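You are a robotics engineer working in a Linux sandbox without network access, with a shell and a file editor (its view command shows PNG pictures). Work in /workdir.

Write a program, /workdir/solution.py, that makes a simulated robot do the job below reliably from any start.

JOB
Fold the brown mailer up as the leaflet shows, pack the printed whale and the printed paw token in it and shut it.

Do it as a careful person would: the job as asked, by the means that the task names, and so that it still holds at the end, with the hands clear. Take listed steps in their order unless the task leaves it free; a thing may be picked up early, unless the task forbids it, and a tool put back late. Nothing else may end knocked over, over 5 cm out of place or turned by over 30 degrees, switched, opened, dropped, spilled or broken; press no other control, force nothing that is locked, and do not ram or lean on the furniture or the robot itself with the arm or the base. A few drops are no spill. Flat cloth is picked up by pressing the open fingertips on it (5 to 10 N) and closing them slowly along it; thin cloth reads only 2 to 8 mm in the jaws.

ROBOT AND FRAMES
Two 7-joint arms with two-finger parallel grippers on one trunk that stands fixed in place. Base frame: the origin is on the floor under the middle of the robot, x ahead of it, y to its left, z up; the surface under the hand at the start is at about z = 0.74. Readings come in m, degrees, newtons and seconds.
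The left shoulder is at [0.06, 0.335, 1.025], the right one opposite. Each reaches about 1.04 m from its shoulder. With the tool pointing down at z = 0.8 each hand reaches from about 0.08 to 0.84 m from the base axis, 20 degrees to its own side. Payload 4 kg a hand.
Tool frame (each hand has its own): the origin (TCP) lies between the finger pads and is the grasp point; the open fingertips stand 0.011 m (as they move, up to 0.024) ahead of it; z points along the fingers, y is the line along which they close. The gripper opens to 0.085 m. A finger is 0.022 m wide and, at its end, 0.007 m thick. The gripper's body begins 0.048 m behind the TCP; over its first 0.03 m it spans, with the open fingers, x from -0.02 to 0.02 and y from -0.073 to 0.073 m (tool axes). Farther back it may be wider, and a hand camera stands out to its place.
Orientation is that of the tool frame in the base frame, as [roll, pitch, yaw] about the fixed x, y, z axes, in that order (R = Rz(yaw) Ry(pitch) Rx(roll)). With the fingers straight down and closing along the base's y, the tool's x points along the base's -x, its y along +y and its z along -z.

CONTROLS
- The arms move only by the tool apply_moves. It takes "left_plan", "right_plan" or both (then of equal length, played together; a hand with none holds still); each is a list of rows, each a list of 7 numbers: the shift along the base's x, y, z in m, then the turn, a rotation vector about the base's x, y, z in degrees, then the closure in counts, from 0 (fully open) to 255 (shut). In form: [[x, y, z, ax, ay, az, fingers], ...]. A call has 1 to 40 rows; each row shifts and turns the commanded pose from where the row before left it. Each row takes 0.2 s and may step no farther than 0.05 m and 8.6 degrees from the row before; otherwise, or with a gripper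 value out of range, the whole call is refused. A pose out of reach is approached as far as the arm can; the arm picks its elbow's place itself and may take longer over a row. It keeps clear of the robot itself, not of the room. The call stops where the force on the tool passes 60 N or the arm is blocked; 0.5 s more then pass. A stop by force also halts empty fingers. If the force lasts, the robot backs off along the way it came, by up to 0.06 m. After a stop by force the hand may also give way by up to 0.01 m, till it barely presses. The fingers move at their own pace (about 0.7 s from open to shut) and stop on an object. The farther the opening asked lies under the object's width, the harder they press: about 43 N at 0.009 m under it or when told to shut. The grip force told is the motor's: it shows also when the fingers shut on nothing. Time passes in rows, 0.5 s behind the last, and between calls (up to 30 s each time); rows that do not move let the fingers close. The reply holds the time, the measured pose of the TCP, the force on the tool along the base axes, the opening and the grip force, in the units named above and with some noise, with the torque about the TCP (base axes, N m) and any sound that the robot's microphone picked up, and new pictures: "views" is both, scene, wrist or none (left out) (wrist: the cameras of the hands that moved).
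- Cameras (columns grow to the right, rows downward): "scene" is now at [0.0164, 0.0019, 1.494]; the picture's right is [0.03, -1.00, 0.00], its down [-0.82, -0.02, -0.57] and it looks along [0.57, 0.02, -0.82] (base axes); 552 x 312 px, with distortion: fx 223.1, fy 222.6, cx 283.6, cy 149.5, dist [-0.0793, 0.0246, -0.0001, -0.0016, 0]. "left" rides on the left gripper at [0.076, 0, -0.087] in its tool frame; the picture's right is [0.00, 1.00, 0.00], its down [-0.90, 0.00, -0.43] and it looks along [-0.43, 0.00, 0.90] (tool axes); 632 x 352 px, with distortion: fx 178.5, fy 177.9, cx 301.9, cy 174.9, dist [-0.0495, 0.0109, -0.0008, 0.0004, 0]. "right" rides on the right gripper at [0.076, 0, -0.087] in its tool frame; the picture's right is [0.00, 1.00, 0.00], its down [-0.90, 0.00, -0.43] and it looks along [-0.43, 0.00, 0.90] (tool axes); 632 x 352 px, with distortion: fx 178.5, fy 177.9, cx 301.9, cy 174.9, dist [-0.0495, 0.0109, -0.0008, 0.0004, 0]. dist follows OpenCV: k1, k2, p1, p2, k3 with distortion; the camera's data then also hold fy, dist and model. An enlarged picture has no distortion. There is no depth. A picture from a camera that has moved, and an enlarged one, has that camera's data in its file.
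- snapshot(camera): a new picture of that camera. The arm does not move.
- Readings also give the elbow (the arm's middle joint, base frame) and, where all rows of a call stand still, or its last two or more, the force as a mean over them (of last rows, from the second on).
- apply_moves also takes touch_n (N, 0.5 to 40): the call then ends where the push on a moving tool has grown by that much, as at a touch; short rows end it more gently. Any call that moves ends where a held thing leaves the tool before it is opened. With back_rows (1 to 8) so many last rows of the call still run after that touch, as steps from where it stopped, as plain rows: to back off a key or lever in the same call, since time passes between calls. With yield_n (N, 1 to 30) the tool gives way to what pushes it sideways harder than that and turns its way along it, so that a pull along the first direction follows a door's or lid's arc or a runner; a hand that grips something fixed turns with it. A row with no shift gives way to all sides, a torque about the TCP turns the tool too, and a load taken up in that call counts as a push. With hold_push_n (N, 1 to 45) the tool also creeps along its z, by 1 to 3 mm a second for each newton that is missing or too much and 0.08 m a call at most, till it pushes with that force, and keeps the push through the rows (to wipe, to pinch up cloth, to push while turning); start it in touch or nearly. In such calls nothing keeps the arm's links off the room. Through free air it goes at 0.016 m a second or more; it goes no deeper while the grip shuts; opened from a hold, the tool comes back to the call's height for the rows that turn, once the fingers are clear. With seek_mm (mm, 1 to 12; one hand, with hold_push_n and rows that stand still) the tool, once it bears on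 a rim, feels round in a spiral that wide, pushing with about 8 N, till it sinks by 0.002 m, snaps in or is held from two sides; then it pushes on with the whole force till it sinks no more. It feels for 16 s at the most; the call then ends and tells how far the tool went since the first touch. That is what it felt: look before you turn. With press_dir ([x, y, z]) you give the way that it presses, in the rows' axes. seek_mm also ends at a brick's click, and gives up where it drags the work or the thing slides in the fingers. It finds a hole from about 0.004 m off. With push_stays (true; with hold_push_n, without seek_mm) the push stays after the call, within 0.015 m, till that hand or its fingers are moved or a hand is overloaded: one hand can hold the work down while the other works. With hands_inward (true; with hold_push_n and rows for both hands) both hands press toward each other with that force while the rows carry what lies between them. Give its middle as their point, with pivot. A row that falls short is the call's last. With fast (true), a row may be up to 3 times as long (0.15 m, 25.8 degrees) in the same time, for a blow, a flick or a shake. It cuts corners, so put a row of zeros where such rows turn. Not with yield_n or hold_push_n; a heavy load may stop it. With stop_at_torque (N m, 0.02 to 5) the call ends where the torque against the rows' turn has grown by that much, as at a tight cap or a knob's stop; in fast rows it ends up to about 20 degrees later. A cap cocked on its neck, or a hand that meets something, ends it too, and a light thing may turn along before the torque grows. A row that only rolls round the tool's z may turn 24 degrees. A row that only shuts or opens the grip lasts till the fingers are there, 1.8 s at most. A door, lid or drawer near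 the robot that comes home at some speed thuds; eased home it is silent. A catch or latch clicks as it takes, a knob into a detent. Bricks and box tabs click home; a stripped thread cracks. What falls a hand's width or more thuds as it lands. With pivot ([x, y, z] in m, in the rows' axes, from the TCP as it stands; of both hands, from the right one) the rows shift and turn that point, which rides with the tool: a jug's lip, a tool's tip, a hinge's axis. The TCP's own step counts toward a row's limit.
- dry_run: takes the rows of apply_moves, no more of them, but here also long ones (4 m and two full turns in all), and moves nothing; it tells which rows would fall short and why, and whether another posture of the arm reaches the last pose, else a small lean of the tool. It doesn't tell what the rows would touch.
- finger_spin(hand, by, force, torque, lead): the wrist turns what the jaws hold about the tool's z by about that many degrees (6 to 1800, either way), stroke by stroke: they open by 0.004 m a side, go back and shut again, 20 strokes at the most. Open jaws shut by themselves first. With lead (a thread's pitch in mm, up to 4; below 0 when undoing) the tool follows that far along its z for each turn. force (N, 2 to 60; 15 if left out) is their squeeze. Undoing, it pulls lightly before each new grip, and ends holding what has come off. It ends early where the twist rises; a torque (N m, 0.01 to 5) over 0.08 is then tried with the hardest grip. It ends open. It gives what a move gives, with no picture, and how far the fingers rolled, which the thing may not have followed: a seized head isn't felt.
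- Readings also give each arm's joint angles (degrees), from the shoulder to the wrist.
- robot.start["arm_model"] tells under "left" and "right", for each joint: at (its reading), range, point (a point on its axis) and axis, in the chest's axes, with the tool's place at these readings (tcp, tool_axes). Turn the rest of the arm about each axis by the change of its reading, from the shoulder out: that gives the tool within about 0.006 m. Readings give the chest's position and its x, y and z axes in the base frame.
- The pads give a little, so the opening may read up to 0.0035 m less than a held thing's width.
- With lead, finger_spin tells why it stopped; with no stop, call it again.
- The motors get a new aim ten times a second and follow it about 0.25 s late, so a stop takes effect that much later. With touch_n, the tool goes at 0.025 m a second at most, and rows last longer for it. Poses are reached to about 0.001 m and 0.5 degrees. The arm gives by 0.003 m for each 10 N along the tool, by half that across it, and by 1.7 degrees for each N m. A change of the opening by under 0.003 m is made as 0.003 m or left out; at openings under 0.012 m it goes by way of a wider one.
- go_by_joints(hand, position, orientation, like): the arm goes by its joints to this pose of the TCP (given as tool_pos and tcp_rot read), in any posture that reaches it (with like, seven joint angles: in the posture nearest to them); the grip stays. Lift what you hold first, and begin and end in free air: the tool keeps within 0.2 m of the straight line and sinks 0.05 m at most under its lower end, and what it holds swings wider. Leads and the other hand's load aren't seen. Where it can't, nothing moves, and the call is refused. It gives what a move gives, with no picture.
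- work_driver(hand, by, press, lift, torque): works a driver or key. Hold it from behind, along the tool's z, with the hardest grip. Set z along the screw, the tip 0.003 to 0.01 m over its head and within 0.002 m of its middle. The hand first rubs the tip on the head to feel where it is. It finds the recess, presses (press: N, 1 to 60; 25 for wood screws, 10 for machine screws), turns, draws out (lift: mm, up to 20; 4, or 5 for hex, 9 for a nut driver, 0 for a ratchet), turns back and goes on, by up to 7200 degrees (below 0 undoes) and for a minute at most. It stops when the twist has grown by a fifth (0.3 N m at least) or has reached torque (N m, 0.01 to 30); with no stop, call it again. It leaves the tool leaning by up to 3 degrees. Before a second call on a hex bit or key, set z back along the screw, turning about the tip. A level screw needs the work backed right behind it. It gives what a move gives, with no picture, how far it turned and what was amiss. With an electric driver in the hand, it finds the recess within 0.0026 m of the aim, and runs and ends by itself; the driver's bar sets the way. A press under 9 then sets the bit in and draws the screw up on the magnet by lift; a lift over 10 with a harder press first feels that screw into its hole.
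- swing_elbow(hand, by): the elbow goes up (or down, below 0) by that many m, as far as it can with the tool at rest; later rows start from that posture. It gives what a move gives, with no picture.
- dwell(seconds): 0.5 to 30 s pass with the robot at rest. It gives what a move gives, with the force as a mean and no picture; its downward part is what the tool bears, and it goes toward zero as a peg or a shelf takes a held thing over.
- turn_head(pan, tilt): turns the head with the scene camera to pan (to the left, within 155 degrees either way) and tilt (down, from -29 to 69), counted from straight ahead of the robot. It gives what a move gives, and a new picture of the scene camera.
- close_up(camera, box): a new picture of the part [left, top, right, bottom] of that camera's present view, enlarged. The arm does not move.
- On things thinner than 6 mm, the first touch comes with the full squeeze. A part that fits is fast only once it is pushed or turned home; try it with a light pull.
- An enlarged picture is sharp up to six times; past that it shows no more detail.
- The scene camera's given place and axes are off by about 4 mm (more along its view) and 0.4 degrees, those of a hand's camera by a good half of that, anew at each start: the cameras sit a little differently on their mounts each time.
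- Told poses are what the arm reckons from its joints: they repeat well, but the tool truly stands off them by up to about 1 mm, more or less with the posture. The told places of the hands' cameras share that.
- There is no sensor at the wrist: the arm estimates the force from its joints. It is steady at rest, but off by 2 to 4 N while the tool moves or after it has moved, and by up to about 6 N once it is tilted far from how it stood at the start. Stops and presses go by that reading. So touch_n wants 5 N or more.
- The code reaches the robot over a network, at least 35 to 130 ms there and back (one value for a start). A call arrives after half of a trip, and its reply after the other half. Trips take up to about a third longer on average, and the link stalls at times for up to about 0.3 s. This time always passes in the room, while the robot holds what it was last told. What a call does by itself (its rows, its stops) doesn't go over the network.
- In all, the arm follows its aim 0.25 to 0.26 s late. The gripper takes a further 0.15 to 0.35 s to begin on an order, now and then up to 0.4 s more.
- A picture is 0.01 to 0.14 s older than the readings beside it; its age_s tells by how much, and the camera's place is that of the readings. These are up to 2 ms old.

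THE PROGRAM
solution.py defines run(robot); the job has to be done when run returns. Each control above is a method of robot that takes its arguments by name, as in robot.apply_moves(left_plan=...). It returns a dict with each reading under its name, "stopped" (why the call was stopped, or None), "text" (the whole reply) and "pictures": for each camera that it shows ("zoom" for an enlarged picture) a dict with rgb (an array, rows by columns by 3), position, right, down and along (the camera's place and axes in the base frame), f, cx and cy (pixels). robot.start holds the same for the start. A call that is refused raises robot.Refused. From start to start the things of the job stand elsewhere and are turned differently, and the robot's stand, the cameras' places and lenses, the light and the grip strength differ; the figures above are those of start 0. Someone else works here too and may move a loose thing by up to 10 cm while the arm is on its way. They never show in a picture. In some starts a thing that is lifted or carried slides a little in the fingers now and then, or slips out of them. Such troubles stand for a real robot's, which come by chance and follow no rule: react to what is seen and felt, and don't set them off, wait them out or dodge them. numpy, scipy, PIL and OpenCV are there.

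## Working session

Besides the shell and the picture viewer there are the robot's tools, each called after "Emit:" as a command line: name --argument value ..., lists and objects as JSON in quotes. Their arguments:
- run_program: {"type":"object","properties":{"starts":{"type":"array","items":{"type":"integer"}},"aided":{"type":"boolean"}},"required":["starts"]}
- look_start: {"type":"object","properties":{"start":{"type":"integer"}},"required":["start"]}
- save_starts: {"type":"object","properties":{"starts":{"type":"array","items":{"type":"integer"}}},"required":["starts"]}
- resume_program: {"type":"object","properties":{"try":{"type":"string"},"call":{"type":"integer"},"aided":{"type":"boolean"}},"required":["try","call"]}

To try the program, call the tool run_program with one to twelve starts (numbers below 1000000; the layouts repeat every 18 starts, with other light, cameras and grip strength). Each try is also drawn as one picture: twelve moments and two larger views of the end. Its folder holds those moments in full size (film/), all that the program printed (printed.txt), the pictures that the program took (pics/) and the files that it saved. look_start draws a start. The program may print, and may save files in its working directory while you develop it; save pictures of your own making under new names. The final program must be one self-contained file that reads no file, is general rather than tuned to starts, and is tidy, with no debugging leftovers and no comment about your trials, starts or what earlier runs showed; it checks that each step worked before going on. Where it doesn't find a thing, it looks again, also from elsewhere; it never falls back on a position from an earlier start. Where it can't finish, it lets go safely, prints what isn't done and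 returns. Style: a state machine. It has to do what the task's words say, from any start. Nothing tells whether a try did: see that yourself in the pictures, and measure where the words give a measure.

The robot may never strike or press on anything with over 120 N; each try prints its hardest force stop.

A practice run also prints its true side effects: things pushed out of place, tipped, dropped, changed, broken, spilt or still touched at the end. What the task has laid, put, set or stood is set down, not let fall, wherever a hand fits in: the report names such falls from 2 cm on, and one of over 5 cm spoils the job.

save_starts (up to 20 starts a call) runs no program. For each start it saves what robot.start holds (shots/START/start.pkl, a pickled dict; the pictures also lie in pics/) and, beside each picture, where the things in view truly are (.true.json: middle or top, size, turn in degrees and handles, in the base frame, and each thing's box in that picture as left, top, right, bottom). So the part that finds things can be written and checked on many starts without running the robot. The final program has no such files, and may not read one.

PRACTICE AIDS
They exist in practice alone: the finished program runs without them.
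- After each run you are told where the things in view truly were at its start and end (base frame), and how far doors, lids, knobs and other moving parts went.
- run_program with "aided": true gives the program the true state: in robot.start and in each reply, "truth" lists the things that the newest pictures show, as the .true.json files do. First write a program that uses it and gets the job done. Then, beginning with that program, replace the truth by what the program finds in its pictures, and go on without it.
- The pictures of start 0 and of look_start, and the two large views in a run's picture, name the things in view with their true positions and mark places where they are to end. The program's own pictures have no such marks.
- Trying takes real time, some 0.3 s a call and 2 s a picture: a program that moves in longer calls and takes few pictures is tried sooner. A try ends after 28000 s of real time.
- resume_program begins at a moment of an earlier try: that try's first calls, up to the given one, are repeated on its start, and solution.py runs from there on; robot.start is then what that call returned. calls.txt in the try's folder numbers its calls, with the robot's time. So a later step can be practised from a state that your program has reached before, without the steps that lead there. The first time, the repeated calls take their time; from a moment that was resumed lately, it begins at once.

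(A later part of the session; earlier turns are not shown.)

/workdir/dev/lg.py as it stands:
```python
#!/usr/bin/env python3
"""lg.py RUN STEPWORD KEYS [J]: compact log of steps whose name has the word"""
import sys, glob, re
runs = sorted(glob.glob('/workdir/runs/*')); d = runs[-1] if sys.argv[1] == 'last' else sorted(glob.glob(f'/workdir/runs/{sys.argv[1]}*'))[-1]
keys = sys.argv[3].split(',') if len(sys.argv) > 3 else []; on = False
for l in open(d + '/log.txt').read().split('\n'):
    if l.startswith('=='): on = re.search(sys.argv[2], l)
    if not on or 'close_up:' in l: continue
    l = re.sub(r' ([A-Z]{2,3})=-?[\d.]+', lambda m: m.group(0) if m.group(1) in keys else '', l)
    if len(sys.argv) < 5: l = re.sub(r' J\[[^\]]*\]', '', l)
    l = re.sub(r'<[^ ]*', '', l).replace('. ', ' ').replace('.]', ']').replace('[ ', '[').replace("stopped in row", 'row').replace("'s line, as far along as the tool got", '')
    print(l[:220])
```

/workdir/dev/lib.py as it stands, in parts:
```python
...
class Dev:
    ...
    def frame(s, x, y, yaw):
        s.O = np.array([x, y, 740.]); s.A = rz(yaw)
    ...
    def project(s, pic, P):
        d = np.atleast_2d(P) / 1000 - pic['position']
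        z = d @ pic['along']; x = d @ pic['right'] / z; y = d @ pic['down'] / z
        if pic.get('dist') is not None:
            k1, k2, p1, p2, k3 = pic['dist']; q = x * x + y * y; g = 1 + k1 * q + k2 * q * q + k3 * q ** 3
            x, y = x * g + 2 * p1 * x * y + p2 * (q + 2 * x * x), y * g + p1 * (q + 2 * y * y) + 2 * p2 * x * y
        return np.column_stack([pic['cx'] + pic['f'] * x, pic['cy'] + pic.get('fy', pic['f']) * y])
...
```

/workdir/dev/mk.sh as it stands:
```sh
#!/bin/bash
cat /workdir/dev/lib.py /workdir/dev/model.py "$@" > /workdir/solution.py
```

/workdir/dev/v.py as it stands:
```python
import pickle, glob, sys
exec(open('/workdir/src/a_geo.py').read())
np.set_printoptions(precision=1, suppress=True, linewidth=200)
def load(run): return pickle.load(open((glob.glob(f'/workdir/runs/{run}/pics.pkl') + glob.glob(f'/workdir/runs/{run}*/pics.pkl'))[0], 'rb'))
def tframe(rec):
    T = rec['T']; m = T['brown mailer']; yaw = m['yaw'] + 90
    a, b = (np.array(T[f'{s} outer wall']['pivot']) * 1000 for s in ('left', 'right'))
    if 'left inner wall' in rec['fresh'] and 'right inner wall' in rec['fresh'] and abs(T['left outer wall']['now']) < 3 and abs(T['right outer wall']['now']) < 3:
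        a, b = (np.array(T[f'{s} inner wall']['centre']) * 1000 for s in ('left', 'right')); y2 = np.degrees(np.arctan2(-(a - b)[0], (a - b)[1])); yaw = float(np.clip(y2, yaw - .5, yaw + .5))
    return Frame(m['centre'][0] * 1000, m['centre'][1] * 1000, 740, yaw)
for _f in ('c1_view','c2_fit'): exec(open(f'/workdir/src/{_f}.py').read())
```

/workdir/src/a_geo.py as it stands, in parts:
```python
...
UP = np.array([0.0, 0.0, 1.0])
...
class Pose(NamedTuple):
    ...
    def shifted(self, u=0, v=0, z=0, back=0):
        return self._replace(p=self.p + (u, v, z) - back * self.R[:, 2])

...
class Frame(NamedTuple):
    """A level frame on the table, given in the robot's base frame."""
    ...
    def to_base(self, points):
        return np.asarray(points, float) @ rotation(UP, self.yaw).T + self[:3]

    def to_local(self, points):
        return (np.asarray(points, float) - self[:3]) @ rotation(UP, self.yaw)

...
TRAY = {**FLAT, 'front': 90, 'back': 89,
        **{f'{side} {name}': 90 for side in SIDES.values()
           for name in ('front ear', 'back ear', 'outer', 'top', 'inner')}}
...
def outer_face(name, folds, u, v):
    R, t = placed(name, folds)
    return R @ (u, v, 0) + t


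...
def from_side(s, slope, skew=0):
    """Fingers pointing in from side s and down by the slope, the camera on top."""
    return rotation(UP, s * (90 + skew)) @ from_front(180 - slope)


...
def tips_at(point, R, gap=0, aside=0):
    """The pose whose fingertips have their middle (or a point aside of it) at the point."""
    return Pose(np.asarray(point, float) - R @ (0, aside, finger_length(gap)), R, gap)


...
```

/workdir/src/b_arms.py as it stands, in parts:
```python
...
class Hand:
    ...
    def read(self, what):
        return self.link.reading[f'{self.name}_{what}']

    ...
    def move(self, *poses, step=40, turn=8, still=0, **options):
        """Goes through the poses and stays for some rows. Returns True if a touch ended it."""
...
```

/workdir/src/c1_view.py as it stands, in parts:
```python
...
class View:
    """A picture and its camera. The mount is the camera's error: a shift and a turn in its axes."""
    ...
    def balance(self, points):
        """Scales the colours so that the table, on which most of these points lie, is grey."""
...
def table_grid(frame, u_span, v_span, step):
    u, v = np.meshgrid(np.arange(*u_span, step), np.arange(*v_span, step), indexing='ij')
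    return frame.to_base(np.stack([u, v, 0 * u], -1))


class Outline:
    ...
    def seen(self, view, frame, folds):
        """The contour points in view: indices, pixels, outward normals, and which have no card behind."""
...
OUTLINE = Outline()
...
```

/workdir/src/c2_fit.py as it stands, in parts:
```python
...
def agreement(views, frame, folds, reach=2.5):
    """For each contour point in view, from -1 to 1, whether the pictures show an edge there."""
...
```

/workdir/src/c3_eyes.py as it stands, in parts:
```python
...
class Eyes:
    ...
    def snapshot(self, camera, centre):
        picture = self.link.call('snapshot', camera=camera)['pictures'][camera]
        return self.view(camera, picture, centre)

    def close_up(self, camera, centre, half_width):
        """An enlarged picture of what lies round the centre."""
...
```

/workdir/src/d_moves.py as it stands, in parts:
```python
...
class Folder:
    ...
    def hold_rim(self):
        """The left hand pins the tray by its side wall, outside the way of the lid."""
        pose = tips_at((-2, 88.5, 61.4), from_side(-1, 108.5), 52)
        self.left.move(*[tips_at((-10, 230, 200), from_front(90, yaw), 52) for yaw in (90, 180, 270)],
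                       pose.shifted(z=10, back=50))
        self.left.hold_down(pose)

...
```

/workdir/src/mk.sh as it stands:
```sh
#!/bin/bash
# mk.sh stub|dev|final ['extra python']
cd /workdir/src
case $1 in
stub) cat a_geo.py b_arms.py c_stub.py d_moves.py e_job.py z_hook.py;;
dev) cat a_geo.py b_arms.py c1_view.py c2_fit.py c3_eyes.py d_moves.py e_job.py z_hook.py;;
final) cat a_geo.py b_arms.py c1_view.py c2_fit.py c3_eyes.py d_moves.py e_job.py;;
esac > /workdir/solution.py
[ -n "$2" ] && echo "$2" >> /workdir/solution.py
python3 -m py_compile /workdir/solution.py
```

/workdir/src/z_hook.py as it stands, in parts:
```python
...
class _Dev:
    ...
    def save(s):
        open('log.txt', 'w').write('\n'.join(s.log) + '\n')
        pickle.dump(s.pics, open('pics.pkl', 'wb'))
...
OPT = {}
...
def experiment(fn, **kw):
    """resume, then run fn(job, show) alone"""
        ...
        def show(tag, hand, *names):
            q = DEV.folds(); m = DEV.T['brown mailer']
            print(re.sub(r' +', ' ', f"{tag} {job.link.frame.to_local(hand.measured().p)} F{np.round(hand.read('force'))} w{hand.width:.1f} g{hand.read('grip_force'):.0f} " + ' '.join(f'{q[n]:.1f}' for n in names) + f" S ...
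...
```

```bash
cd /workdir; python3 dev/lg.py 052_start5 'shut' LI,TU,LW,RW,BA,FR | head -60; echo; python3 dev/lg.py 052_start8 'shut' LI,TU,LW,RW,BA,FR | head -24; python3 dev/sum.py 052 | grep -E "=====|pack|tuck|shut|wing"; ls runs/052_start5
```

```text
== shut the lid
#308 t673 hold_rim:1125 L[-3 111 138] F[-1 0 -0] w52.0 > FR=90 BA=89 TU=66 LI=85 LW=94 RW=93 M(528,-44,741,-1,t0)
#309 t674 feel_down:340 L[-2 95 86] F[-0 1 -2] w52.0 > FR=90 BA=89 TU=66 LI=85 LW=94 RW=93 M(528,-44,741,-1,t0)
#310 t676 feel_down:341 L[-2 95 80] F[-1 2 -1] w52.4 || row 6 (left hand): touch > FR=90 BA=89 TU=66 LI=85 LW=94 RW=93 M(528,-44,741,-1,t0)
#311 t678 press:344 L[-1 93 78] F[-9 4 36] w56.8 > FR=90 BA=89 TU=66 LI=85 LW=94 RW=93 M(528,-44,741,-1,t0)
#312 t681 shut:1173 R[17 -36 150] F[-3 -1 -0] w85.2 > FR=90 BA=89 TU=66 LI=85 LW=94 RW=93 M(529,-44,741,-1,t0)
#313 t685 shut:1175 R[-54 -36 125] F[-0 0 2] w85.2 > FR=90 LI=47 TU=66 LI=85 LW=94 RW=93 M(529,-45,741,-1,t0)
#314 t688 shut:1177 R[-38 -35 134] F[-1 -0 2] w53.2 > FR=90 LI=47 TU=66 LI=85 LW=94 RW=93 M(529,-45,741,-1,t0)
#315 t692 shut:1178 R[-11 -36 115] F[-3 -1 2] w46.8 || row 20 (right hand): the held thing left the tool; the commanded pose is now the measured one > LI=46 TU=111 LI=85 LW=94 RW=93 M(529,-45,741,-1,t0)
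#316 t694 shut:1178 R[-11 -36 115] F[-3 -1 2] w46.8 > LI=46 TU=112 LI=85 LW=94 RW=93 M(529,-45,741,-1,t0)
#317 t699 shut:1180 R[-35 -38 103] F[12 -10 44] w52.8 > LI=58 TU=99 LI=86 LW=94 RW=93 M(519,-48,741,-8,t0)
#318 t710 wait:252 > LI=58 TU=99 LI=85 LW=94 RW=93 M(519,-48,741,-8,t0)
#319 t716 shut:1183 R[-42 -37 110] F[-3 -2 4] w46.4 || row 25 (left hand): the held thing left the tool; the commanded pose is now the measured one > LI=57 TU=106 LI=86 LW=94 RW=93 M(511,-48,741,-10,t0)
#320 t717 shut:1183 R[-48 -36 100] F[-1 -1 1] w46.0 || row 3 (right hand): the held thing left the tool; the commanded pose is now the measured one > FR=90 LI=69 TU=105 LI=86 LW=94 RW=93 M(506,-54,741,-7,t0)
#321 t720 shut:1183 R[-47 -36 108] F[-2 -0 0] w46.0 > FR=90 LI=62 TU=106 LI=86 LW=94 RW=93 M(505,-54,741,-8,t0)
#322 t722 lift:335 R[-47 -37 167] F[-2 -0 1] w46.0 > FR=90 BA=91 LI=62 TU=106 LI=86 LW=94 RW=93 M(505,-54,741,-8,t0)
#323 t724 park:364 R[0 -316 210] F[-1 0 -1] w60.0 > FR=90 BA=91 LI=62 TU=106 LI=86 LW=94 RW=93 M(505,-55,741,-7,t0)
#324 t726 lift:335 L[-3 101 100] F[0 1 -1] w52.0 > FR=90 BA=91 LI=62 TU=106 LI=86 LW=94 RW=93 M(505,-55,741,-7,t0)
#325 t734 park:364 L[-0 317 211] F[-2 0 -2] w60.0 > LI=86 LW=94 RW=93 M(505,-55,741,-7,t0)
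#329 t734 shut the lid: FR=90 BA=91 LI=62 TU=106 LI=86 LW=94 RW=93 M(505,-55,741,-7,t0) | err [-0.4 -0.8 -0.3] LT-6 RFE+8 RT-7 RI+5 TU-15 whale!38 token!43 fit0.70
== shut the lid
#330 t748 hold_rim:1125 L[-2 110 137] F[-2 -1 -2] w52.0 > FR=90 BA=91 LI=62 TU=106 LI=86 LW=94 RW=93 M(505,-55,741,-7,t0)
#331 t750 feel_down:340 L[-2 94 86] F[0 1 -0] w52.0 > FR=90 BA=91 LI=62 TU=106 LI=86 LW=94 RW=93 M(505,-55,741,-7,t0)
#332 t752 feel_down:341 L[-2 94 80] F[-0 2 0] w52.0 || row 7 (left hand): touch > FR=90 BA=91 LI=62 TU=106 LI=86 LW=94 RW=93 M(505,-55,741,-7,t0)
#333 t754 press:344 L[-0 93 79] F[-7 6 36] w56.4 > FR=90 BA=91 LI=62 TU=106 LI=86 LW=94 RW=93 M(505,-55,741,-8,t0)
#334 t757 shut:1173 R[14 -36 151] F[-1 -0 1] w85.2 > FR=90 BA=91 LI=62 TU=106 LI=86 LW=94 RW=93 M(505,-55,741,-8,t0)
#335 t761 shut:1175 R[-56 -37 126] F[-1 0 1] w85.2 > FR=90 LI=48 TU=66 LI=86 LW=94 RW=93 M(505,-55,741,-8,t0)
#336 t764 shut:1177 R[-40 -37 135] F[-1 0 1] w53.6 > FR=90 BA=91 LI=48 TU=66 LI=86 LW=94 RW=93 M(505,-55,741,-8,t0)
#337 t769 shut:1178 R[-12 -36 115] F[-4 1 2] w46.8 > LI=48 TU=109 LI=86 LW=94 RW=93 M(505,-55,741,-8,t0)
#338 t774 shut:1180 R[-37 -39 104] F[9 -14 50] w52.8 > LI=58 TU=98 LI=86 LW=94 RW=93 M(495,-57,741,-14,t0)
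#339 t785 wait:252 > LI=58 TU=98 LI=86 LW=94 RW=93 M(495,-57,741,-15,t0)
#340 t792 shut:1183 R[-44 -38 111] F[-2 -2 6] w46.4 || row 27 (left hand): the held thing left the tool; the commanded pose is now the measured one > LI=57 TU=102 LI=86 LW=94 RW=93 M(486,-57,742,-17,t0)
#341 t794 shut:1183 R[-47 -35 106] F[-2 -0 1] w46.4 > FR=90 LI=65 TU=76 LI=87 LW=94 RW=93 M(486,-63,741,-12,t0)
#342 t796 lift:335 R[-46 -35 166] F[-2 -0 1] w46.4 > FR=90 BA=91 LI=38 TU=66 LI=87 LW=94 RW=93 M(486,-63,741,-12,t0)
#343 t798 park:364 R[-1 -316 210] F[-2 1 -0] w60.0 > FR=90 BA=91 LI=38 TU=66 LI=87 LW=94 RW=93 M(486,-63,741,-12,t0)
#344 t800 lift:335 L[-2 101 101] F[-0 1 -1] w51.6 > FR=90 BA=91 LI=38 TU=66 LI=87 LW=94 RW=93 M(486,-63,741,-12,t0)
#345 t808 park:364 L[0 316 210] F[-3 -0 -2] w59.6 > LI=87 LW=94 RW=93 M(486,-63,741,-12,t0)
#349 t808 shut the lid: FR=90 BA=91 LI=38 TU=66 LI=87 LW=94 RW=93 M(486,-63,741,-12,t0) | err [-0.1 -1.3 0.6] LT-6 FR+9 RFE+8 RT-7 RI+5 whale!55 token!66 fit0.63


== shut the lid
#315 t707 hold_rim:1125 L[-2 111 138] F[1 1 1] w51.5 > FR=90 BA=89 TU=67 LI=85 LW=93 RW=95 M(478,-42,741,3,t0)
#316 t708 feel_down:340 L[-2 95 86] F[1 -0 2] w51.5 > FR=90 BA=89 TU=67 LI=85 LW=93 RW=95 M(478,-42,741,3,t0)
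#317 t710 feel_down:341 L[-2 95 80] F[0 -1 2] w51.5 || row 7 (left hand): touch > FR=90 BA=89 TU=67 LI=85 LW=93 RW=95 M(478,-42,741,3,t0)
#318 t712 press:344 L[-1 94 78] F[-7 4 35] w54.4 > FR=90 BA=89 TU=67 LI=85 LW=93 RW=95 M(478,-42,741,3,t0)
#319 t716 shut:1173 R[16 -36 150] F[0 0 2] w85.1 > FR=90 BA=89 TU=67 LI=85 LW=93 RW=95 M(478,-42,741,3,t0)
#320 t719 shut:1175 R[-54 -35 125] F[3 -0 3] w85.1 > FR=90 LI=46 TU=67 LI=85 LW=93 RW=95 M(478,-42,741,3,t0)
#321 t722 shut:1177 R[-39 -36 135] F[0 -1 2] w53.1 > FR=90 LI=47 TU=67 LI=85 LW=93 RW=95 M(478,-42,741,3,t0)
#322 t727 shut:1178 R[-11 -36 114] F[-1 1 3] w46.1 > LI=47 TU=114 LI=85 LW=93 RW=95 M(478,-42,741,3,t0)
#323 t733 shut:1180 R[-51 -36 79] F[1 -3 9] w46.1 > FR=89 LI=92 TU=88 LI=85 LW=93 RW=95 M(478,-43,741,3,t0)
#324 t743 wait:252 > FR=89 LI=92 TU=88 LI=85 LW=93 RW=95 M(479,-43,741,3,t0)
#325 t751 shut:1183 R[-47 -36 107] F[1 0 -1] w45.6 > FR=89 LI=92 TU=88 LI=85 LW=93 RW=95 M(479,-43,741,3,t0)
#326 t753 lift:335 R[-48 -36 168] F[2 -1 1] w45.6 > FR=89 BA=91 LI=92 TU=88 LI=85 LW=93 RW=95 M(479,-43,741,3,t0)
#327 t755 park:364 R[0 -316 209] F[0 -1 0] w59.5 > FR=89 BA=91 LI=92 TU=88 LI=85 LW=93 RW=95 M(479,-43,741,3,t0)
#328 t756 lift:335 L[-2 98 87] F[1 2 1] w50.9 || row 3 (left hand): the held thing left the tool; the commanded pose is now the measured one > FR=89 BA=91 LI=92 TU=88 LI=85 LW=93 RW=95 M(479,-43,741,3,t0)
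#329 t758 lift:335 L[-0 100 137] F[1 0 0] w50.9 > FR=89 BA=91 LI=92 TU=88 LI=85 LW=93 RW=95 M(479,-43,741,3,t0)
#330 t766 park:364 L[-1 316 211] F[3 1 2] w60.0 > LI=85 LW=93 RW=95 M(479,-43,741,3,t0)
#334 t766 shut the lid: FR=89 BA=91 LI=92 TU=88 LI=85 LW=93 RW=95 M(479,-43,741,3,t0) | err [-0.3 0.5 0 ] LT+7 RI+4 RT-5 RFE+8 LI-8 TU-5 whale!9 fit0.89
== shut the lid
#335 t777 hold_rim:1125 L[-2 111 137] F[-0 0 1] w52.0 > FR=89 BA=91 LI=92 TU=88 LI=85 LW=93 RW=95 M(479,-43,741,3,t0)
#336 t778 feel_down:340 L[-2 95 86] F[1 0 1] w52.0 > FR=89 BA=91 LI=92 TU=88 LI=85 LW=93 RW=95 M(479,-43,741,3,t0)
#337 t780 feel_down:341 L[-1 96 79] F[2 2 3] w52.0 || row 6 (left hand): touch > FR=89 BA=91 LI=92 TU=88 LI=85 LW=93 RW=95 M(479,-43,741,3,t0)
#338 t782 press:344 L[-0 95 78] F[-4 7 34] w53.6 > FR=89 BA=91 LI=91 TU=88 LI=85 LW=93 RW=95 M(479,-43,741,3,t0)
#339 t785 shut:1173 R[16 -35 151] F[1 3 1] w84.5 > FR=89 BA=91 LI=91 TU=88 LI=85 LW=93 RW=95 M(479,-43,741,3,t0)
===== 052_start1
234 pack whale: M476,-34,0 RFE+7 whale!13 w[ 4. 35. 11.]y3t0 p[ 133. -364. 8.]y-61t0 f91
255 pack token: M476,-34,0 RFE+8 whale!13 w[ 4. 35. 11.]y3t0 token!11 p[ -5. -30. 11.]y-66t0 f91
269 crease tuck flap: TU=66 M478,-34,0 RFE+9 whale!16 token!9 f91
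282 fold left wing in: LW=92 M480,-34,0 RFE+9 whale!14 token!10 f89
297 fold right wing in: RW=96 M480,-34,-1 RFE+9 whale!14 token!10 f88
318 shut lid: LID=92 TU=88 M481,-35,-1 RFE+9 TU-5 whale!13 token!9 f93
338 shut lid: M482,-36,-1 RFE+9 TU-5 whale!12 token!9 f93
===== 052_start15
233 pack whale: M477,-6,-1 RBE+4 RFE+9 FR-22 w[ 31. 240. 8.]y84t180 p[ 21. -301. 8.]y-80t0 f55
254 pack whale: M477,-6,-1 RFE+9 LFE-5 FR-23 whale!12 w[ 5. 34. 11.]y11t180 p[ 21. -301. 8.]y-80t0 f55
275 pack token: M477,-6,-1 RFE+9 LFE-5 FR-24 whale!12 w[ 5. 34. 11.]y11t180 token!10 p[ -3. -32. 11.]y-83t0 f54
289 crease tuck flap: TU=69 M477,-7,-1 err [1.5 0. 0.1] RFE+8 LFE-5 FR-25 whale!13 token!9 f62
302 fold left wing in: LW=93 M480,-7,-1 RFE+9 LFE-5 FR-25 whale!14 token!9 f63
317 fold right wing in: RW=95 M480,-8,-1 RFE+9 LFE-5 FR-24 whale!13 token!9 f63
337 shut lid: LID=91 TU=88 M481,-8,-1 RFE+8 LFE-5 FR-25 whale!12 token!9 f57
357 shut lid: M481,-9,-1 RFE+8 LFE-5 FR-25 whale!11 token!8 f57
===== 052_start16
263 pack whale: M464,103,-2 whale!9 w[ 6. 34. 11.]y2t0 p[ 58. -297. 8.]y-78t0 f92
284 pack token: M464,103,-2 whale!9 w[ 6. 34. 11.]y2t0 p[ -3. -32. 11.]y-84t0 f93
298 crease tuck flap: TU=67 M465,103,-2 whale!11 f92
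311 fold left wing in: LW=93 M465,103,-2 whale!10 f91
326 fold right wing in: RW=93 M467,103,-2 whale!10 f89
347 shut lid: LID=91 TU=88 M467,102,-2 TU-5 whale!9 f94
367 shut lid: M468,101,-3 RW-5 TU-5 whale!9 f94
===== 052_start5
233 pack whale: M523,-2,1 FR-6 RFE+9 whale!14 w[ 7. 33. 11.]y4t0 p[ 103. -258. 8.]y-68t0 f67
254 pack token: M523,-2,1 RFE+9 whale!14 w[ 7. 33. 11.]y4t0 token!96 p[ -3. -32. 11.]y-66t0 f85
265 pack token: M523,-43,-1 RFE+9 whale!14 w[ 6. 35. 11.]y2t0 token!12 p[ -2. -30. 11.]y-68t0 f86
279 crease tuck flap: TU=66 M526,-44,-1 RFE+10 whale!17 token!11 f88
292 fold left wing in: LW=94 M528,-44,-1 RFE+8 whale!18 token!11 f87
307 fold right wing in: RW=93 M528,-44,-1 RFE+9 whale!18 token!15 f86
329 shut lid: LID=62 TU=106 M505,-55,-7 RFE+8 TU-15 whale!38 token!43 f70
349 shut lid: LID=38 TU=66 M486,-63,-12 FR+9 RFE+8 whale!55 token!66 f63
===== 052_start8
251 pack whale: M475,-42,3 RFE+8 whale!10 w[ 6. 35. 11.]y6t0 p[ 71. -263. 8.]y-72t0 f84
272 pack token: M475,-42,3 RFE+9 whale!10 w[ 6. 35. 11.]y6t0 token!10 p[ -4. -30. 11.]y-77t0 f86
286 crease tuck flap: TU=67 M476,-42,3 RFE+9 whale!11 f86
299 fold left wing in: LW=93 M478,-41,3 RFE+9 whale!12 token!8 f85
314 fold right wing in: RW=95 M478,-42,3 RFE+9 whale!11 token!9 f82
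334 shut lid: LID=92 TU=88 M479,-43,3 RFE+8 TU-5 whale!9 f89
354 shut lid: M479,-44,3 RFE+8 TU-5 whale!8 f89
===== 052_start9
286 pack whale: M478,-16,0 RFE+8 LFE+8 whale!12 w[ 5. 35. 11.]y6t0 p[ 31. -382. 8.]y-86t0 f86
307 pack token: M478,-16,0 RFE+9 LFE+8 whale!12 w[ 5. 35. 11.]y6t0 token!10 p[ -4. -31. 11.]y-89t0 f86
321 crease tuck flap: TU=67 M480,-15,-1 RFE+8 LFE+8 whale!15 token!9 f90
334 fold left wing in: LW=93 M482,-15,-1 RFE+9 LFE+8 whale!16 token!9 f88
349 fold right wing in: RW=96 M482,-16,-1 RFE+9 LFE+8 whale!14 token!9 f85
369 shut lid: LID=92 TU=88 M483,-17,-1 RFE+9 TU-5 LFE+7 whale!13 token!9 f93
389 shut lid: M484,-18,-2 RFE+9 TU-5 LFE+7 whale!12 token!8 f92
calls.txt
film.png
log.txt
printed.txt
solution.py
```

View /workdir/runs/052_start5/film.png

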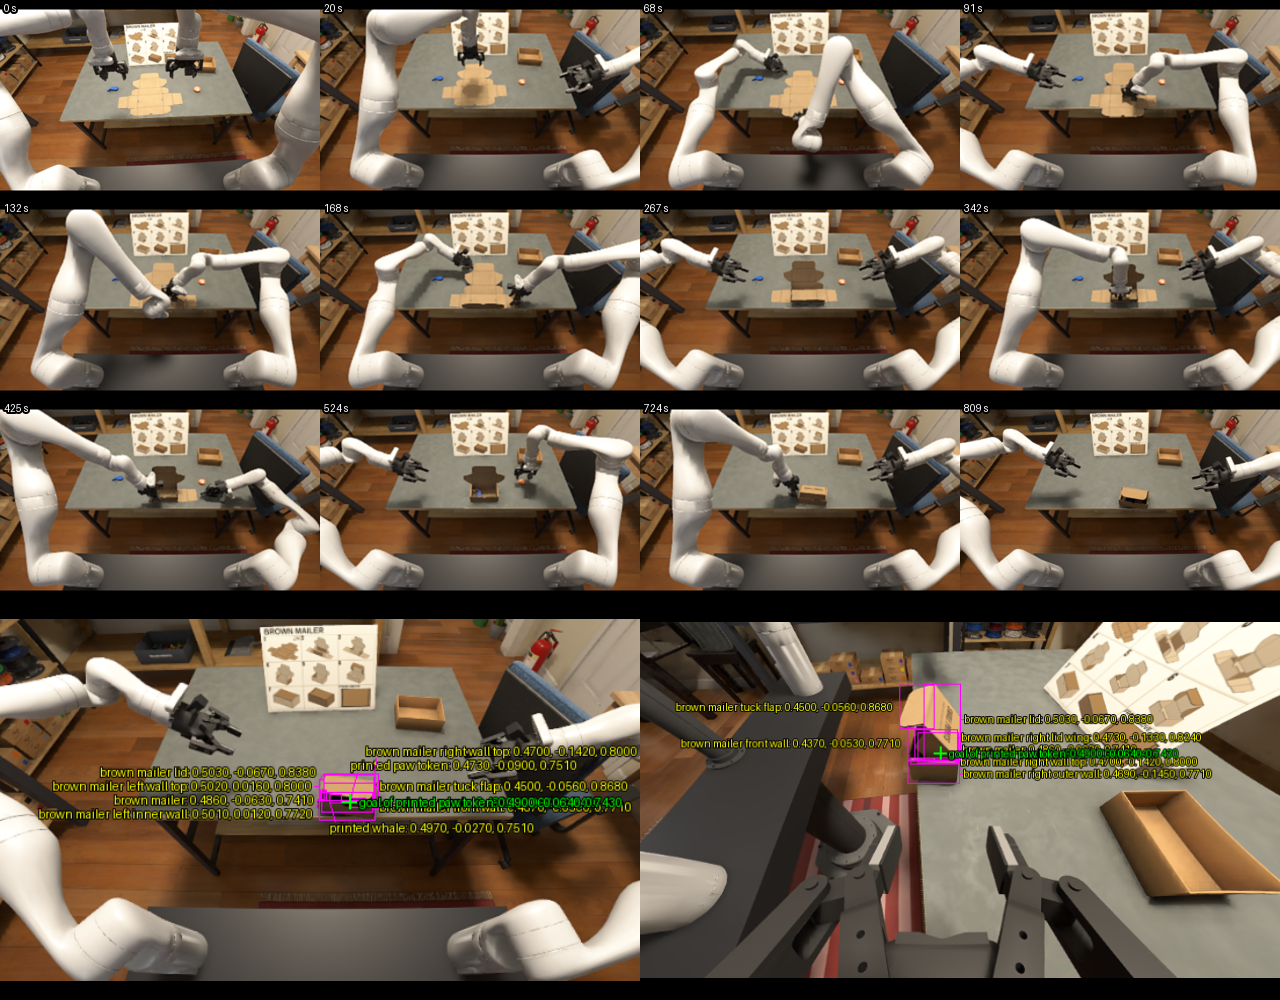

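```bash
cd /workdir; cat > dev/mounts.py <<'E'
import sys
exec(open('/workdir/dev/v.py').read())
P=load(sys.argv[1]); m={}
for r in P: m[r['cam']]=np.round(r['mount'],2).tolist()
print(m)
E
for s in 1 5 8 15 16; do python3 dev/mounts.py 051_start$s > tmp/m$s.txt; done; cat tmp/m5.txt tmp/m0.txt
cat > tmp/x1.py <<E
def fn(job, show):
    f = job.folder; hand = f.right
    def astride(angle, down, gap=85):
        on_lid = outer_face('lid', {**TRAY, 'back': 91.3, 'lid': angle}, 202.5 - down, -36)
        return tips_at(on_lid - (gap / 2, 0, 0), from_side(-1, 90), gap)
    N = ('lid', 'tuck', 'left wing', 'right wing', 'front', 'back')
    f.hold_rim()
    hand.move(tips_at((0, -170, 260), from_side(-1, 90), 85), astride(-8, 14).shifted(z=70), astride(-8, 14), still=1)
    hand.move(*[astride(a, 14) for a in (0, 12, 24, 36, 48)], step=8, still=1, touch_n=12); show('48', hand, *N)
    hand.move(*[astride(48, 14, gap) for gap in (75, 65, 53)], step=3, still=3); show('53', hand, *N)
    hand.move(astride(48, 25, 53), astride(48, 36, 53), astride(48, 42, 50), astride(48, 47, 46), step=2, still=3); show('46', hand, *N)
    for a in (50, 52, 54, 56, 58, 60, 63, 66):
        hand.move(astride(a, 47, 46), step=3, still=1); show(str(a), hand, *N)
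        if a in (54, 60): job.eyes.snapshot('left', job.link.frame); job.eyes.close_up('scene', job.link.frame.to_base((-20, 0, 70)), 120)
        if hand.read('force')[2] > 20: break
OPT.update(truth=0)
experiment(fn, mounts=$(cat tmp/m5.txt), edge=431, folds={**TRAY, 'tuck': 66, 'left wing': 94, 'right wing': 93})
E
src/mk.sh dev "$(cat tmp/x1.py)"
```

```text
{'scene': [1.95, 2.38, -4.03, -0.19, 0.16, 0.03], 'left': [-0.12, -0.56, 1.85, -0.27, 0.25, -0.06], 'right': [1.05, -1.96, 2.41, 0.14, 0.05, -0.17]}
{'left': [0.085, 0.027, 2.36, 0.025, 0.099, 0.057], 'right': [-0.797, 0.096, 1.129, 0.12, 0.093, -0.054], 'scene': [-0.131, 1.177, -0.206, -0.08, -0.034, -0.01]}
```

Emit:
resume_program --try "052_start5" --call 307 --aided true

```text
start 5: the program ran to its end; ended at 703 s after 28 calls; force stops 0; side effects: order box lid is still touched; order box flap is still touched; order box left side is still touched; order box left roll is still touched; picture: runs/053_start5/film.png
truly, at the start (base frame, m): brown mailer middle [0.555, 0.061, 0.741], turned -88.0 degrees; printed whale middle [0.66, 0.322, 0.748], turned 96.0 degrees; brown mailer inside top [0.559, 0.061, 0.743], turned -88.0 degrees; printed paw token middle [0.63, -0.258, 0.748], turned -68.0 degrees; brown mailer left wall top middle [0.55, 0.207, 0.741], turned to -0.0 degrees (shut 90.0, open 0.0); brown mailer left inner wall middle [0.548, 0.239, 0.741], turned to -0.0 degrees (shut 90.0, open 0.0); brown mailer left front ear middle [0.474, 0.159, 0.741], turned to -0.0 degrees (shut 90.0, open 0.0); brown mailer left outer wall middle [0.551, 0.174, 0.741], turned to -0.0 degrees (shut 90.0, open 0.0); brown mailer left back ear middle [0.628, 0.165, 0.741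], turned to 0.0 degrees (shut 90.0, open 0.0); brown mailer front wall middle [0.477, 0.058, 0.741], turned to 0.0 degrees (shut 90.0, open 0.0); brown mailer right front ear middle [0.483, -0.043, 0.741], turned to -0.0 degrees (shut 90.0, open 0.0); brown mailer back wall middle [0.634, 0.064, 0.741], turned to -0.0 degrees (shut 90.0, open 0.0); brown mailer left lid wing middle [0.707, 0.161, 0.741], turned to 0.0 degrees (shut 90.0, open 0.0); brown mailer right wall top middle [0.561, -0.085, 0.741], turned to -0.0 degrees (shut 90.0, open 0.0); brown mailer right inner wall middle [0.563, -0.117, 0.741], turned to -0.0 degrees (shut 90.0, open 0.0); brown mailer right outer wall middle [0.56, -0.052, 0.741], turned to -0.0 degrees (shut 90.0, open 0.0)
truly, at the end (base frame, m): brown mailer middle [0.529, -0.045, 0.741], turned -91.0 degrees; printed paw token middle [0.523, -0.075, 0.751], turned -68.0 degrees; brown mailer left wall top middle [0.531, 0.034, 0.8], turned to 94.0 degrees (shut 90.0, open 0.0); brown mailer left lid wing middle [0.526, 0.026, 0.802], turned to 93.8 degrees (shut 90.0, open 0.0); brown mailer left outer wall middle [0.531, 0.038, 0.771], turned to 90.4 degrees (shut 90.0, open 0.0); brown mailer lid middle [0.534, -0.045, 0.821], turned to 62.7 degrees (shut 90.0, open 0.0); brown mailer left inner wall middle [0.531, 0.031, 0.771], turned to 85.3 degrees (shut 90.0, open 0.0); brown mailer tuck flap middle [0.487, -0.044, 0.816], turned to 106.7 degrees (shut 90.0, open 0.0); brown mailer left front ear middle [0.503, 0.036, 0.769], turned to 90.2 degrees (shut 90.0, open 0.0); brown mailer right lid wing middle [0.523, -0.115, 0.802], turned to 93.4 degrees (shut 90.0, open 0.0); brown mailer right wall top middle [0.527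, -0.125, 0.8], turned to 94.3 degrees (shut 90.0, open 0.0); brown mailer right inner wall middle [0.527, -0.121, 0.771], turned to 85.0 degrees (shut 90.0, open 0.0); brown mailer front wall middle [0.48, -0.044, 0.771], turned to 90.1 degrees (shut 90.0, open 0.0); brown mailer right front ear middle [0.499, -0.124, 0.769], turned to 89.4 degrees (shut 90.0, open 0.0); brown mailer right outer wall middle [0.527, -0.128, 0.771], turned to 89.6 degrees (shut 90.0, open 0.0); brown mailer back wall middle [0.577, -0.046, 0.771], turned to 91.3 degrees (shut 90.0, open 0.0)
truly, parts that move: brown mailer left wall top turns from 90 (shut) to 0 (open) degrees: -0 at the start, -0 to 94.1 on the way, 94 at the end; brown mailer left inner wall turns from 90 (shut) to 0 (open) degrees: -0 at the start, -0 to 109.5 on the way, 85.3 at the end; brown mailer left front ear turns from 90 (shut) to 0 (open) degrees: -0 at the start, -9.7 to 159.1 on the way, 90.2 at the end; brown mailer left outer wall turns from 90 (shut) to 0 (open) degrees: -0 at the start, -0 to 90.5 on the way, 90.4 at the end; brown mailer left back ear turns from 90 (shut) to 0 (open) degrees: 0 at the start, -9.2 to 157.1 on the way, 89.4 at the end; brown mailer front wall turns from 90 (shut) to 0 (open) degrees: 0 at the start, -2.4 to 139.5 on the way, 90.1 at the end; brown mailer right front ear turns from 90 (shut) to 0 (open) degrees: -0 at the start, -9.7 to 157.8 on the way, 89.4 at the end; brown mailer back wall turns from 90 (shut) to 0 (open) degrees: -0 at the start, -0.1 to 140.7 on the way, 91.3 at the end
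#7 t663 : FR=90 BA=89 TU=66 LFE=89 LBE=89 LO=90 LT=94 LI=85 LW=94 RFE=89 RBE=89 RO=90 RT=94 RI=85 RW=93 M(528,-44,741,-1,t0) | err [ 0. -1.3 0. ] whale!18 token!128 fit0.83
48 [-55.2 -36.1 125.9] F[-1. 0. 2.] w85.2 g0 46.5 65.8 93.8 93.4 90.1 91.3 S480.9 z741 c0
53 [-39.4 -35.7 135.8] F[-1. -0. 2.] w53.2 g1 46.4 65.8 93.8 93.4 90.1 91.3 S480.8 z741 c0
46 [-11.9 -35.6 116. ] F[-4. -1. 4.] w46.0 g2 46.1 109.9 93.8 93.4 90.1 91.3 S524.6 z741 c0
50 [-12.2 -35.6 115.5] F[-3. -1. 3.] w46.4 g2 46.5 109.6 93.8 93.4 90.1 91.3 S524.7 z741 c0
52 [-13. -35.4 114.4] F[-3. -1. 5.] w46.4 g3 47.7 108.9 93.8 93.4 90.1 91.3 S525.2 z741 c0
54 [-13.4 -35.7 113.7] F[-3. -2. 6.] w46.4 g3 48.8 108.3 93.8 93.4 90.1 91.3 S525.7 z741 c0
56 [-14.5 -35.7 112.8] F[-4. -2. 6.] w46.4 g2 50.4 107.5 93.8 93.4 90.1 91.3 S526.5 z741 c0
58 [-15.8 -35.7 110.7] F[-3. -1. 7.] w46.4 g3 52.9 106.0 93.8 93.4 90.1 91.3 S527.5 z741 c0
60 [-17. -35.1 108.4] F[-5. -2. 7.] w46.4 g3 56.3 104.9 93.8 93.4 90.1 91.3 S529.8 z741 c0
63 [-17. -35.1 108.2] F[-4. -2. 10.] w46.4 g3 56.5 104.9 93.8 93.4 90.1 91.3 S530.0 z741 c0
66 [-18.5 -35.5 103.3] F[-2. 1. 7.] w46.0 g1 62.7 106.7 93.8 93.4 90.1 91.3 S538.0 z741 c0
The mailer is folded, packed and shut.
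real 82s
```

```bash
cd /workdir; cat > tmp/lidscan.py <<'E'
exec(open('/workdir/dev/v.py').read())
P=load(sys.argv[1])
last=[r for r in P if r['step'].startswith('shut')]
print([(r['n'],r['cam'],r['tag']) for r in last])
R=last[:3]
def mk(r):
    v=View(r['cam'],r['pic'],r['mount']); v.balance(table_grid(Frame(*r['centre'][:2],740),(-60,260),(-400,400),16).reshape(-1,3)); return v
V=[mk(r) for r in R]; fr=tframe(R[-1]); T={**TRAY,**R[-1]['folds']}; print(fr,T)
for a in np.arange(70,96,1.5):
    f={**T,'lid':a}; print(a,[f'{agreement([v],fr,f).sum():.0f}/{len(agreement([v],fr,f))}' for v in V], f'{agreement(V,fr,f).sum():.0f} {agreement(V,fr,f).mean():.2f}')
from PIL import Image
ims=[]
for v in V:
    im=np.ascontiguousarray(v.picture['rgb']); im2=im.copy(); c,px,n,free=OUTLINE.seen(v,fr,T)
    for p,fr_ in zip(px,free): cv2.circle(im2,tuple(np.round(p).astype(int)),1,(0,255,0) if fr_ else (0,0,255),-1)
    o=v.project(fr.to_base((0,0,30))).astype(int); h,w=im.shape[:2]; x0=max(0,o[0]-170); y0=max(0,o[1]-130)
    ims.append(np.vstack([cv2.resize(i[y0:y0+260,x0:x0+340],(510,390)) for i in (im,im2)]))
Image.fromarray(np.hstack(ims)).save('/workdir/tmp/lid.png')
E
python3 tmp/lidscan.py 044
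```

```text
[(165, 'scene', 'three_views'), (166, 'left', 'three_views'), (167, 'right', 'three_views'), (168, 'scene', 'overview')]
Frame(x=472.0, y=-14.0, z=740, yaw=-1.0) {'floor': 0.0, 'front': 89.3, 'back': 91.1, 'lid': 91.4, 'tuck': 88.1, 'left front ear': 89.4, 'left back ear': 89.4, 'left outer': 89.5, 'left top': 93.9, 'left inner': 85.4, 'left wing': 94.1, 'right front ear': 89.4, 'right back ear': 89.4, 'right outer': 89.5, 'right top': 94.0, 'right inner': 85.3, 'right wing': 91.7}
70.0 ['187/250', '82/186', '77/187'] 347 0.56
71.5 ['187/251', '89/187', '87/190'] 362 0.58
73.0 ['188/251', '108/190', '98/191'] 394 0.62
74.5 ['186/249', '141/214', '131/213'] 457 0.68
76.0 ['184/245', '156/212', '148/214'] 488 0.73
77.5 ['186/245', '176/214', '171/215'] 532 0.79
79.0 ['186/243', '181/214', '177/215'] 544 0.81
80.5 ['186/243', '191/216', '187/216'] 564 0.84
82.0 ['189/243', '197/210', '193/209'] 579 0.87
83.5 ['190/241', '197/208', '197/209'] 584 0.89
85.0 ['190/235', '172/178', '171/179'] 533 0.90
86.5 ['189/213', '170/176', '169/177'] 527 0.93
88.0 ['189/211', '169/176', '168/177'] 526 0.93
89.5 ['189/209', '170/174', '169/175'] 527 0.95
91.0 ['187/203', '170/174', '169/175'] 526 0.95
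92.5 ['186/201', '170/174', '169/175'] 525 0.95
94.0 ['198/225', '170/173', '169/174'] 536 0.94
95.5 ['197/225', '169/172', '168/173'] 535 0.94
```

View /workdir/tmp/lid.png

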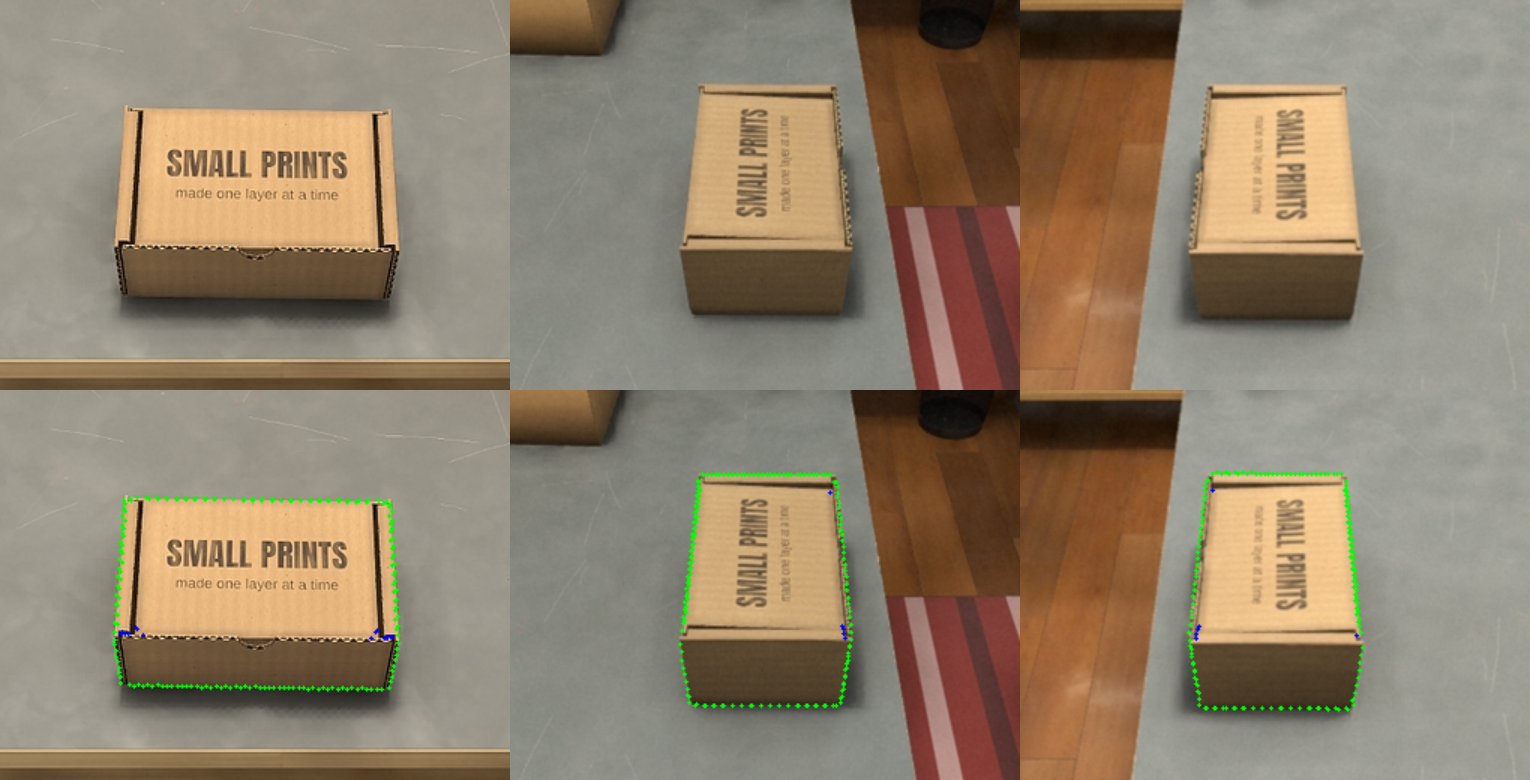

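```bash
cd /workdir; cat > tmp/falsetok.py <<'E'
exec(open('/workdir/dev/v.py').read())
P=load(sys.argv[1])
r=[r for r in P if r['tag']=='overview'][int(sys.argv[2])]
def mk(r):
    v=View(r['cam'],r['pic'],r['mount']); v.balance(table_grid(Frame(*r['centre'][:2],740),(-60,260),(-400,400),16).reshape(-1,3)); return v
v=mk(r); grid=table_grid(Frame(r['edge'],0,740),(4,470),(-580,580),2)
im=np.ascontiguousarray(v.picture['rgb']).copy()
for f in (find_whale,find_token):
    s=f(v,grid)
    if s:
        print(f.__name__,tframe(r).to_local(s.place))
        for p in v.project(s.cover[::7]+8*UP): cv2.circle(im,tuple(np.round(p).astype(int)),0,(0,255,0),-1)
from PIL import Image
h,w=im.shape[:2]; print(im.shape)
Image.fromarray(cv2.resize(np.vstack([v.picture['rgb'][h//6:-h//6,w//5:-w//5],im[h//6:-h//6,w//5:-w//5]]),None,fx=2,fy=2)).save('/workdir/tmp/ft.png')
E
python3 tmp/falsetok.py 053 0
```

```text
find_whale [ 6.8 32.   0. ]
find_token [90.9 54.8  0. ]
(315, 552, 3)
```

View /workdir/tmp/ft.png

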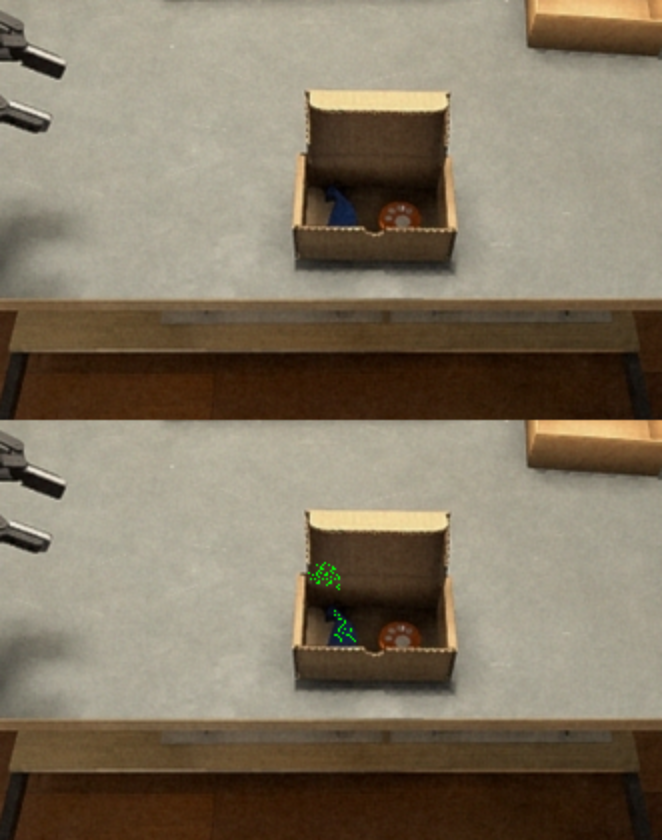

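```bash
cd /workdir; cat dev/tok2.py; cat dev/tok.py | head -30; ls -la runs/*/pics.pkl | awk '{print $5, $9}'; ls shots | wc -l; nproc
```

```text
exec(open('/workdir/dev/tok.py').read().split("if __name__")[0])
for run in sys.argv[1:]:
    out = []
    for i, r in enumerate(load(run)):
        if 'printed paw token' not in r['T'] or r['tag'] not in ('overview', 'find_from_hand'): continue
        p = np.array(r['T']['printed paw token']['centre']) * 1000; p[2] = 740
        v = mkview(r)
        if r['tag'] == 'find_from_hand':
            if 'token' not in r['step']: continue
            grid = table_grid(Frame(*r['centre']), (-150, 150), (-150, 150), 1)
        else: grid = table_grid(Frame(r.get('edge') or 331, 0, 740), (4, 470), (-580, 580), 2)
        s = find_token(v, grid)
        out.append(f"{r['tag'][0].replace('o','')}{np.linalg.norm(s.place - p) if s else -1:.0f}")
    print(run, ' '.join(out))
exec(open('/workdir/dev/v.py').read())
import os
def mkview(rec):
    v = View(rec['cam'], rec['pic'], rec.get('mount', np.zeros(6))); c = rec.get('centre', np.array(rec['frame'][:3]))
    v.balance(table_grid(Frame(*c[:2], 740), (-60, 260), (-400, 400), 16).reshape(-1, 3)); return v
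if __name__ == '__main__':
  for run in sys.argv[1:]:
    out = []
    for i, r in enumerate(load(run)):
        if 'printed paw token' not in r['T']: continue
        p = np.array(r['T']['printed paw token']['centre']) * 1000; p[2] = 740
        v = mkview(r)
        if r['tag'] == 'find_from_hand': grid = table_grid(Frame(*r['centre']), (-150, 150), (-150, 150), 1)
        else: grid = table_grid(Frame(r.get('edge') or 331, 0, 740), (4, 470), (-580, 580), 2)
        sc, pl = best_disc(v, grid, orange); s = find_token(v, grid)
        vis = v.within(v.project(p[None]), 2)[0]
        if sc > .1 or r['tag'] in ('overview',): out.append(f"{i}{str(r['tag'])[:2]}{r['cam'][0]}{'+' if vis else '-'}:{sc:.2f}/{np.linalg.norm(s.place - p) if s else -1:.0f}")
    print(run, ' '.join(out))
7470964 runs/041_start16/pics.pkl
5599001 runs/042_start12/pics.pkl
5601969 runs/042_start13/pics.pkl
5601012 runs/042_start2/pics.pkl
5600673 runs/042_start8/pics.pkl
5601355 runs/042_start9/pics.pkl
1194721 runs/043_start0/pics.pkl
25571328 runs/044_start0/pics.pkl
7179765 runs/045_start0/pics.pkl
7179775 runs/046_start0/pics.pkl
7179691 runs/047_start0/pics.pkl
2392872 runs/048_start0/pics.pkl
2392364 runs/049_start0/pics.pkl
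7179862 runs/050_start0/pics.pkl
23476900 runs/051_start1/pics.pkl
23474719 runs/051_start15/pics.pkl
23474256 runs/051_start16/pics.pkl
23476871 runs/051_start5/pics.pkl
23472857 runs/051_start8/pics.pkl
4790858 runs/053_start5/pics.pkl
18
2
```

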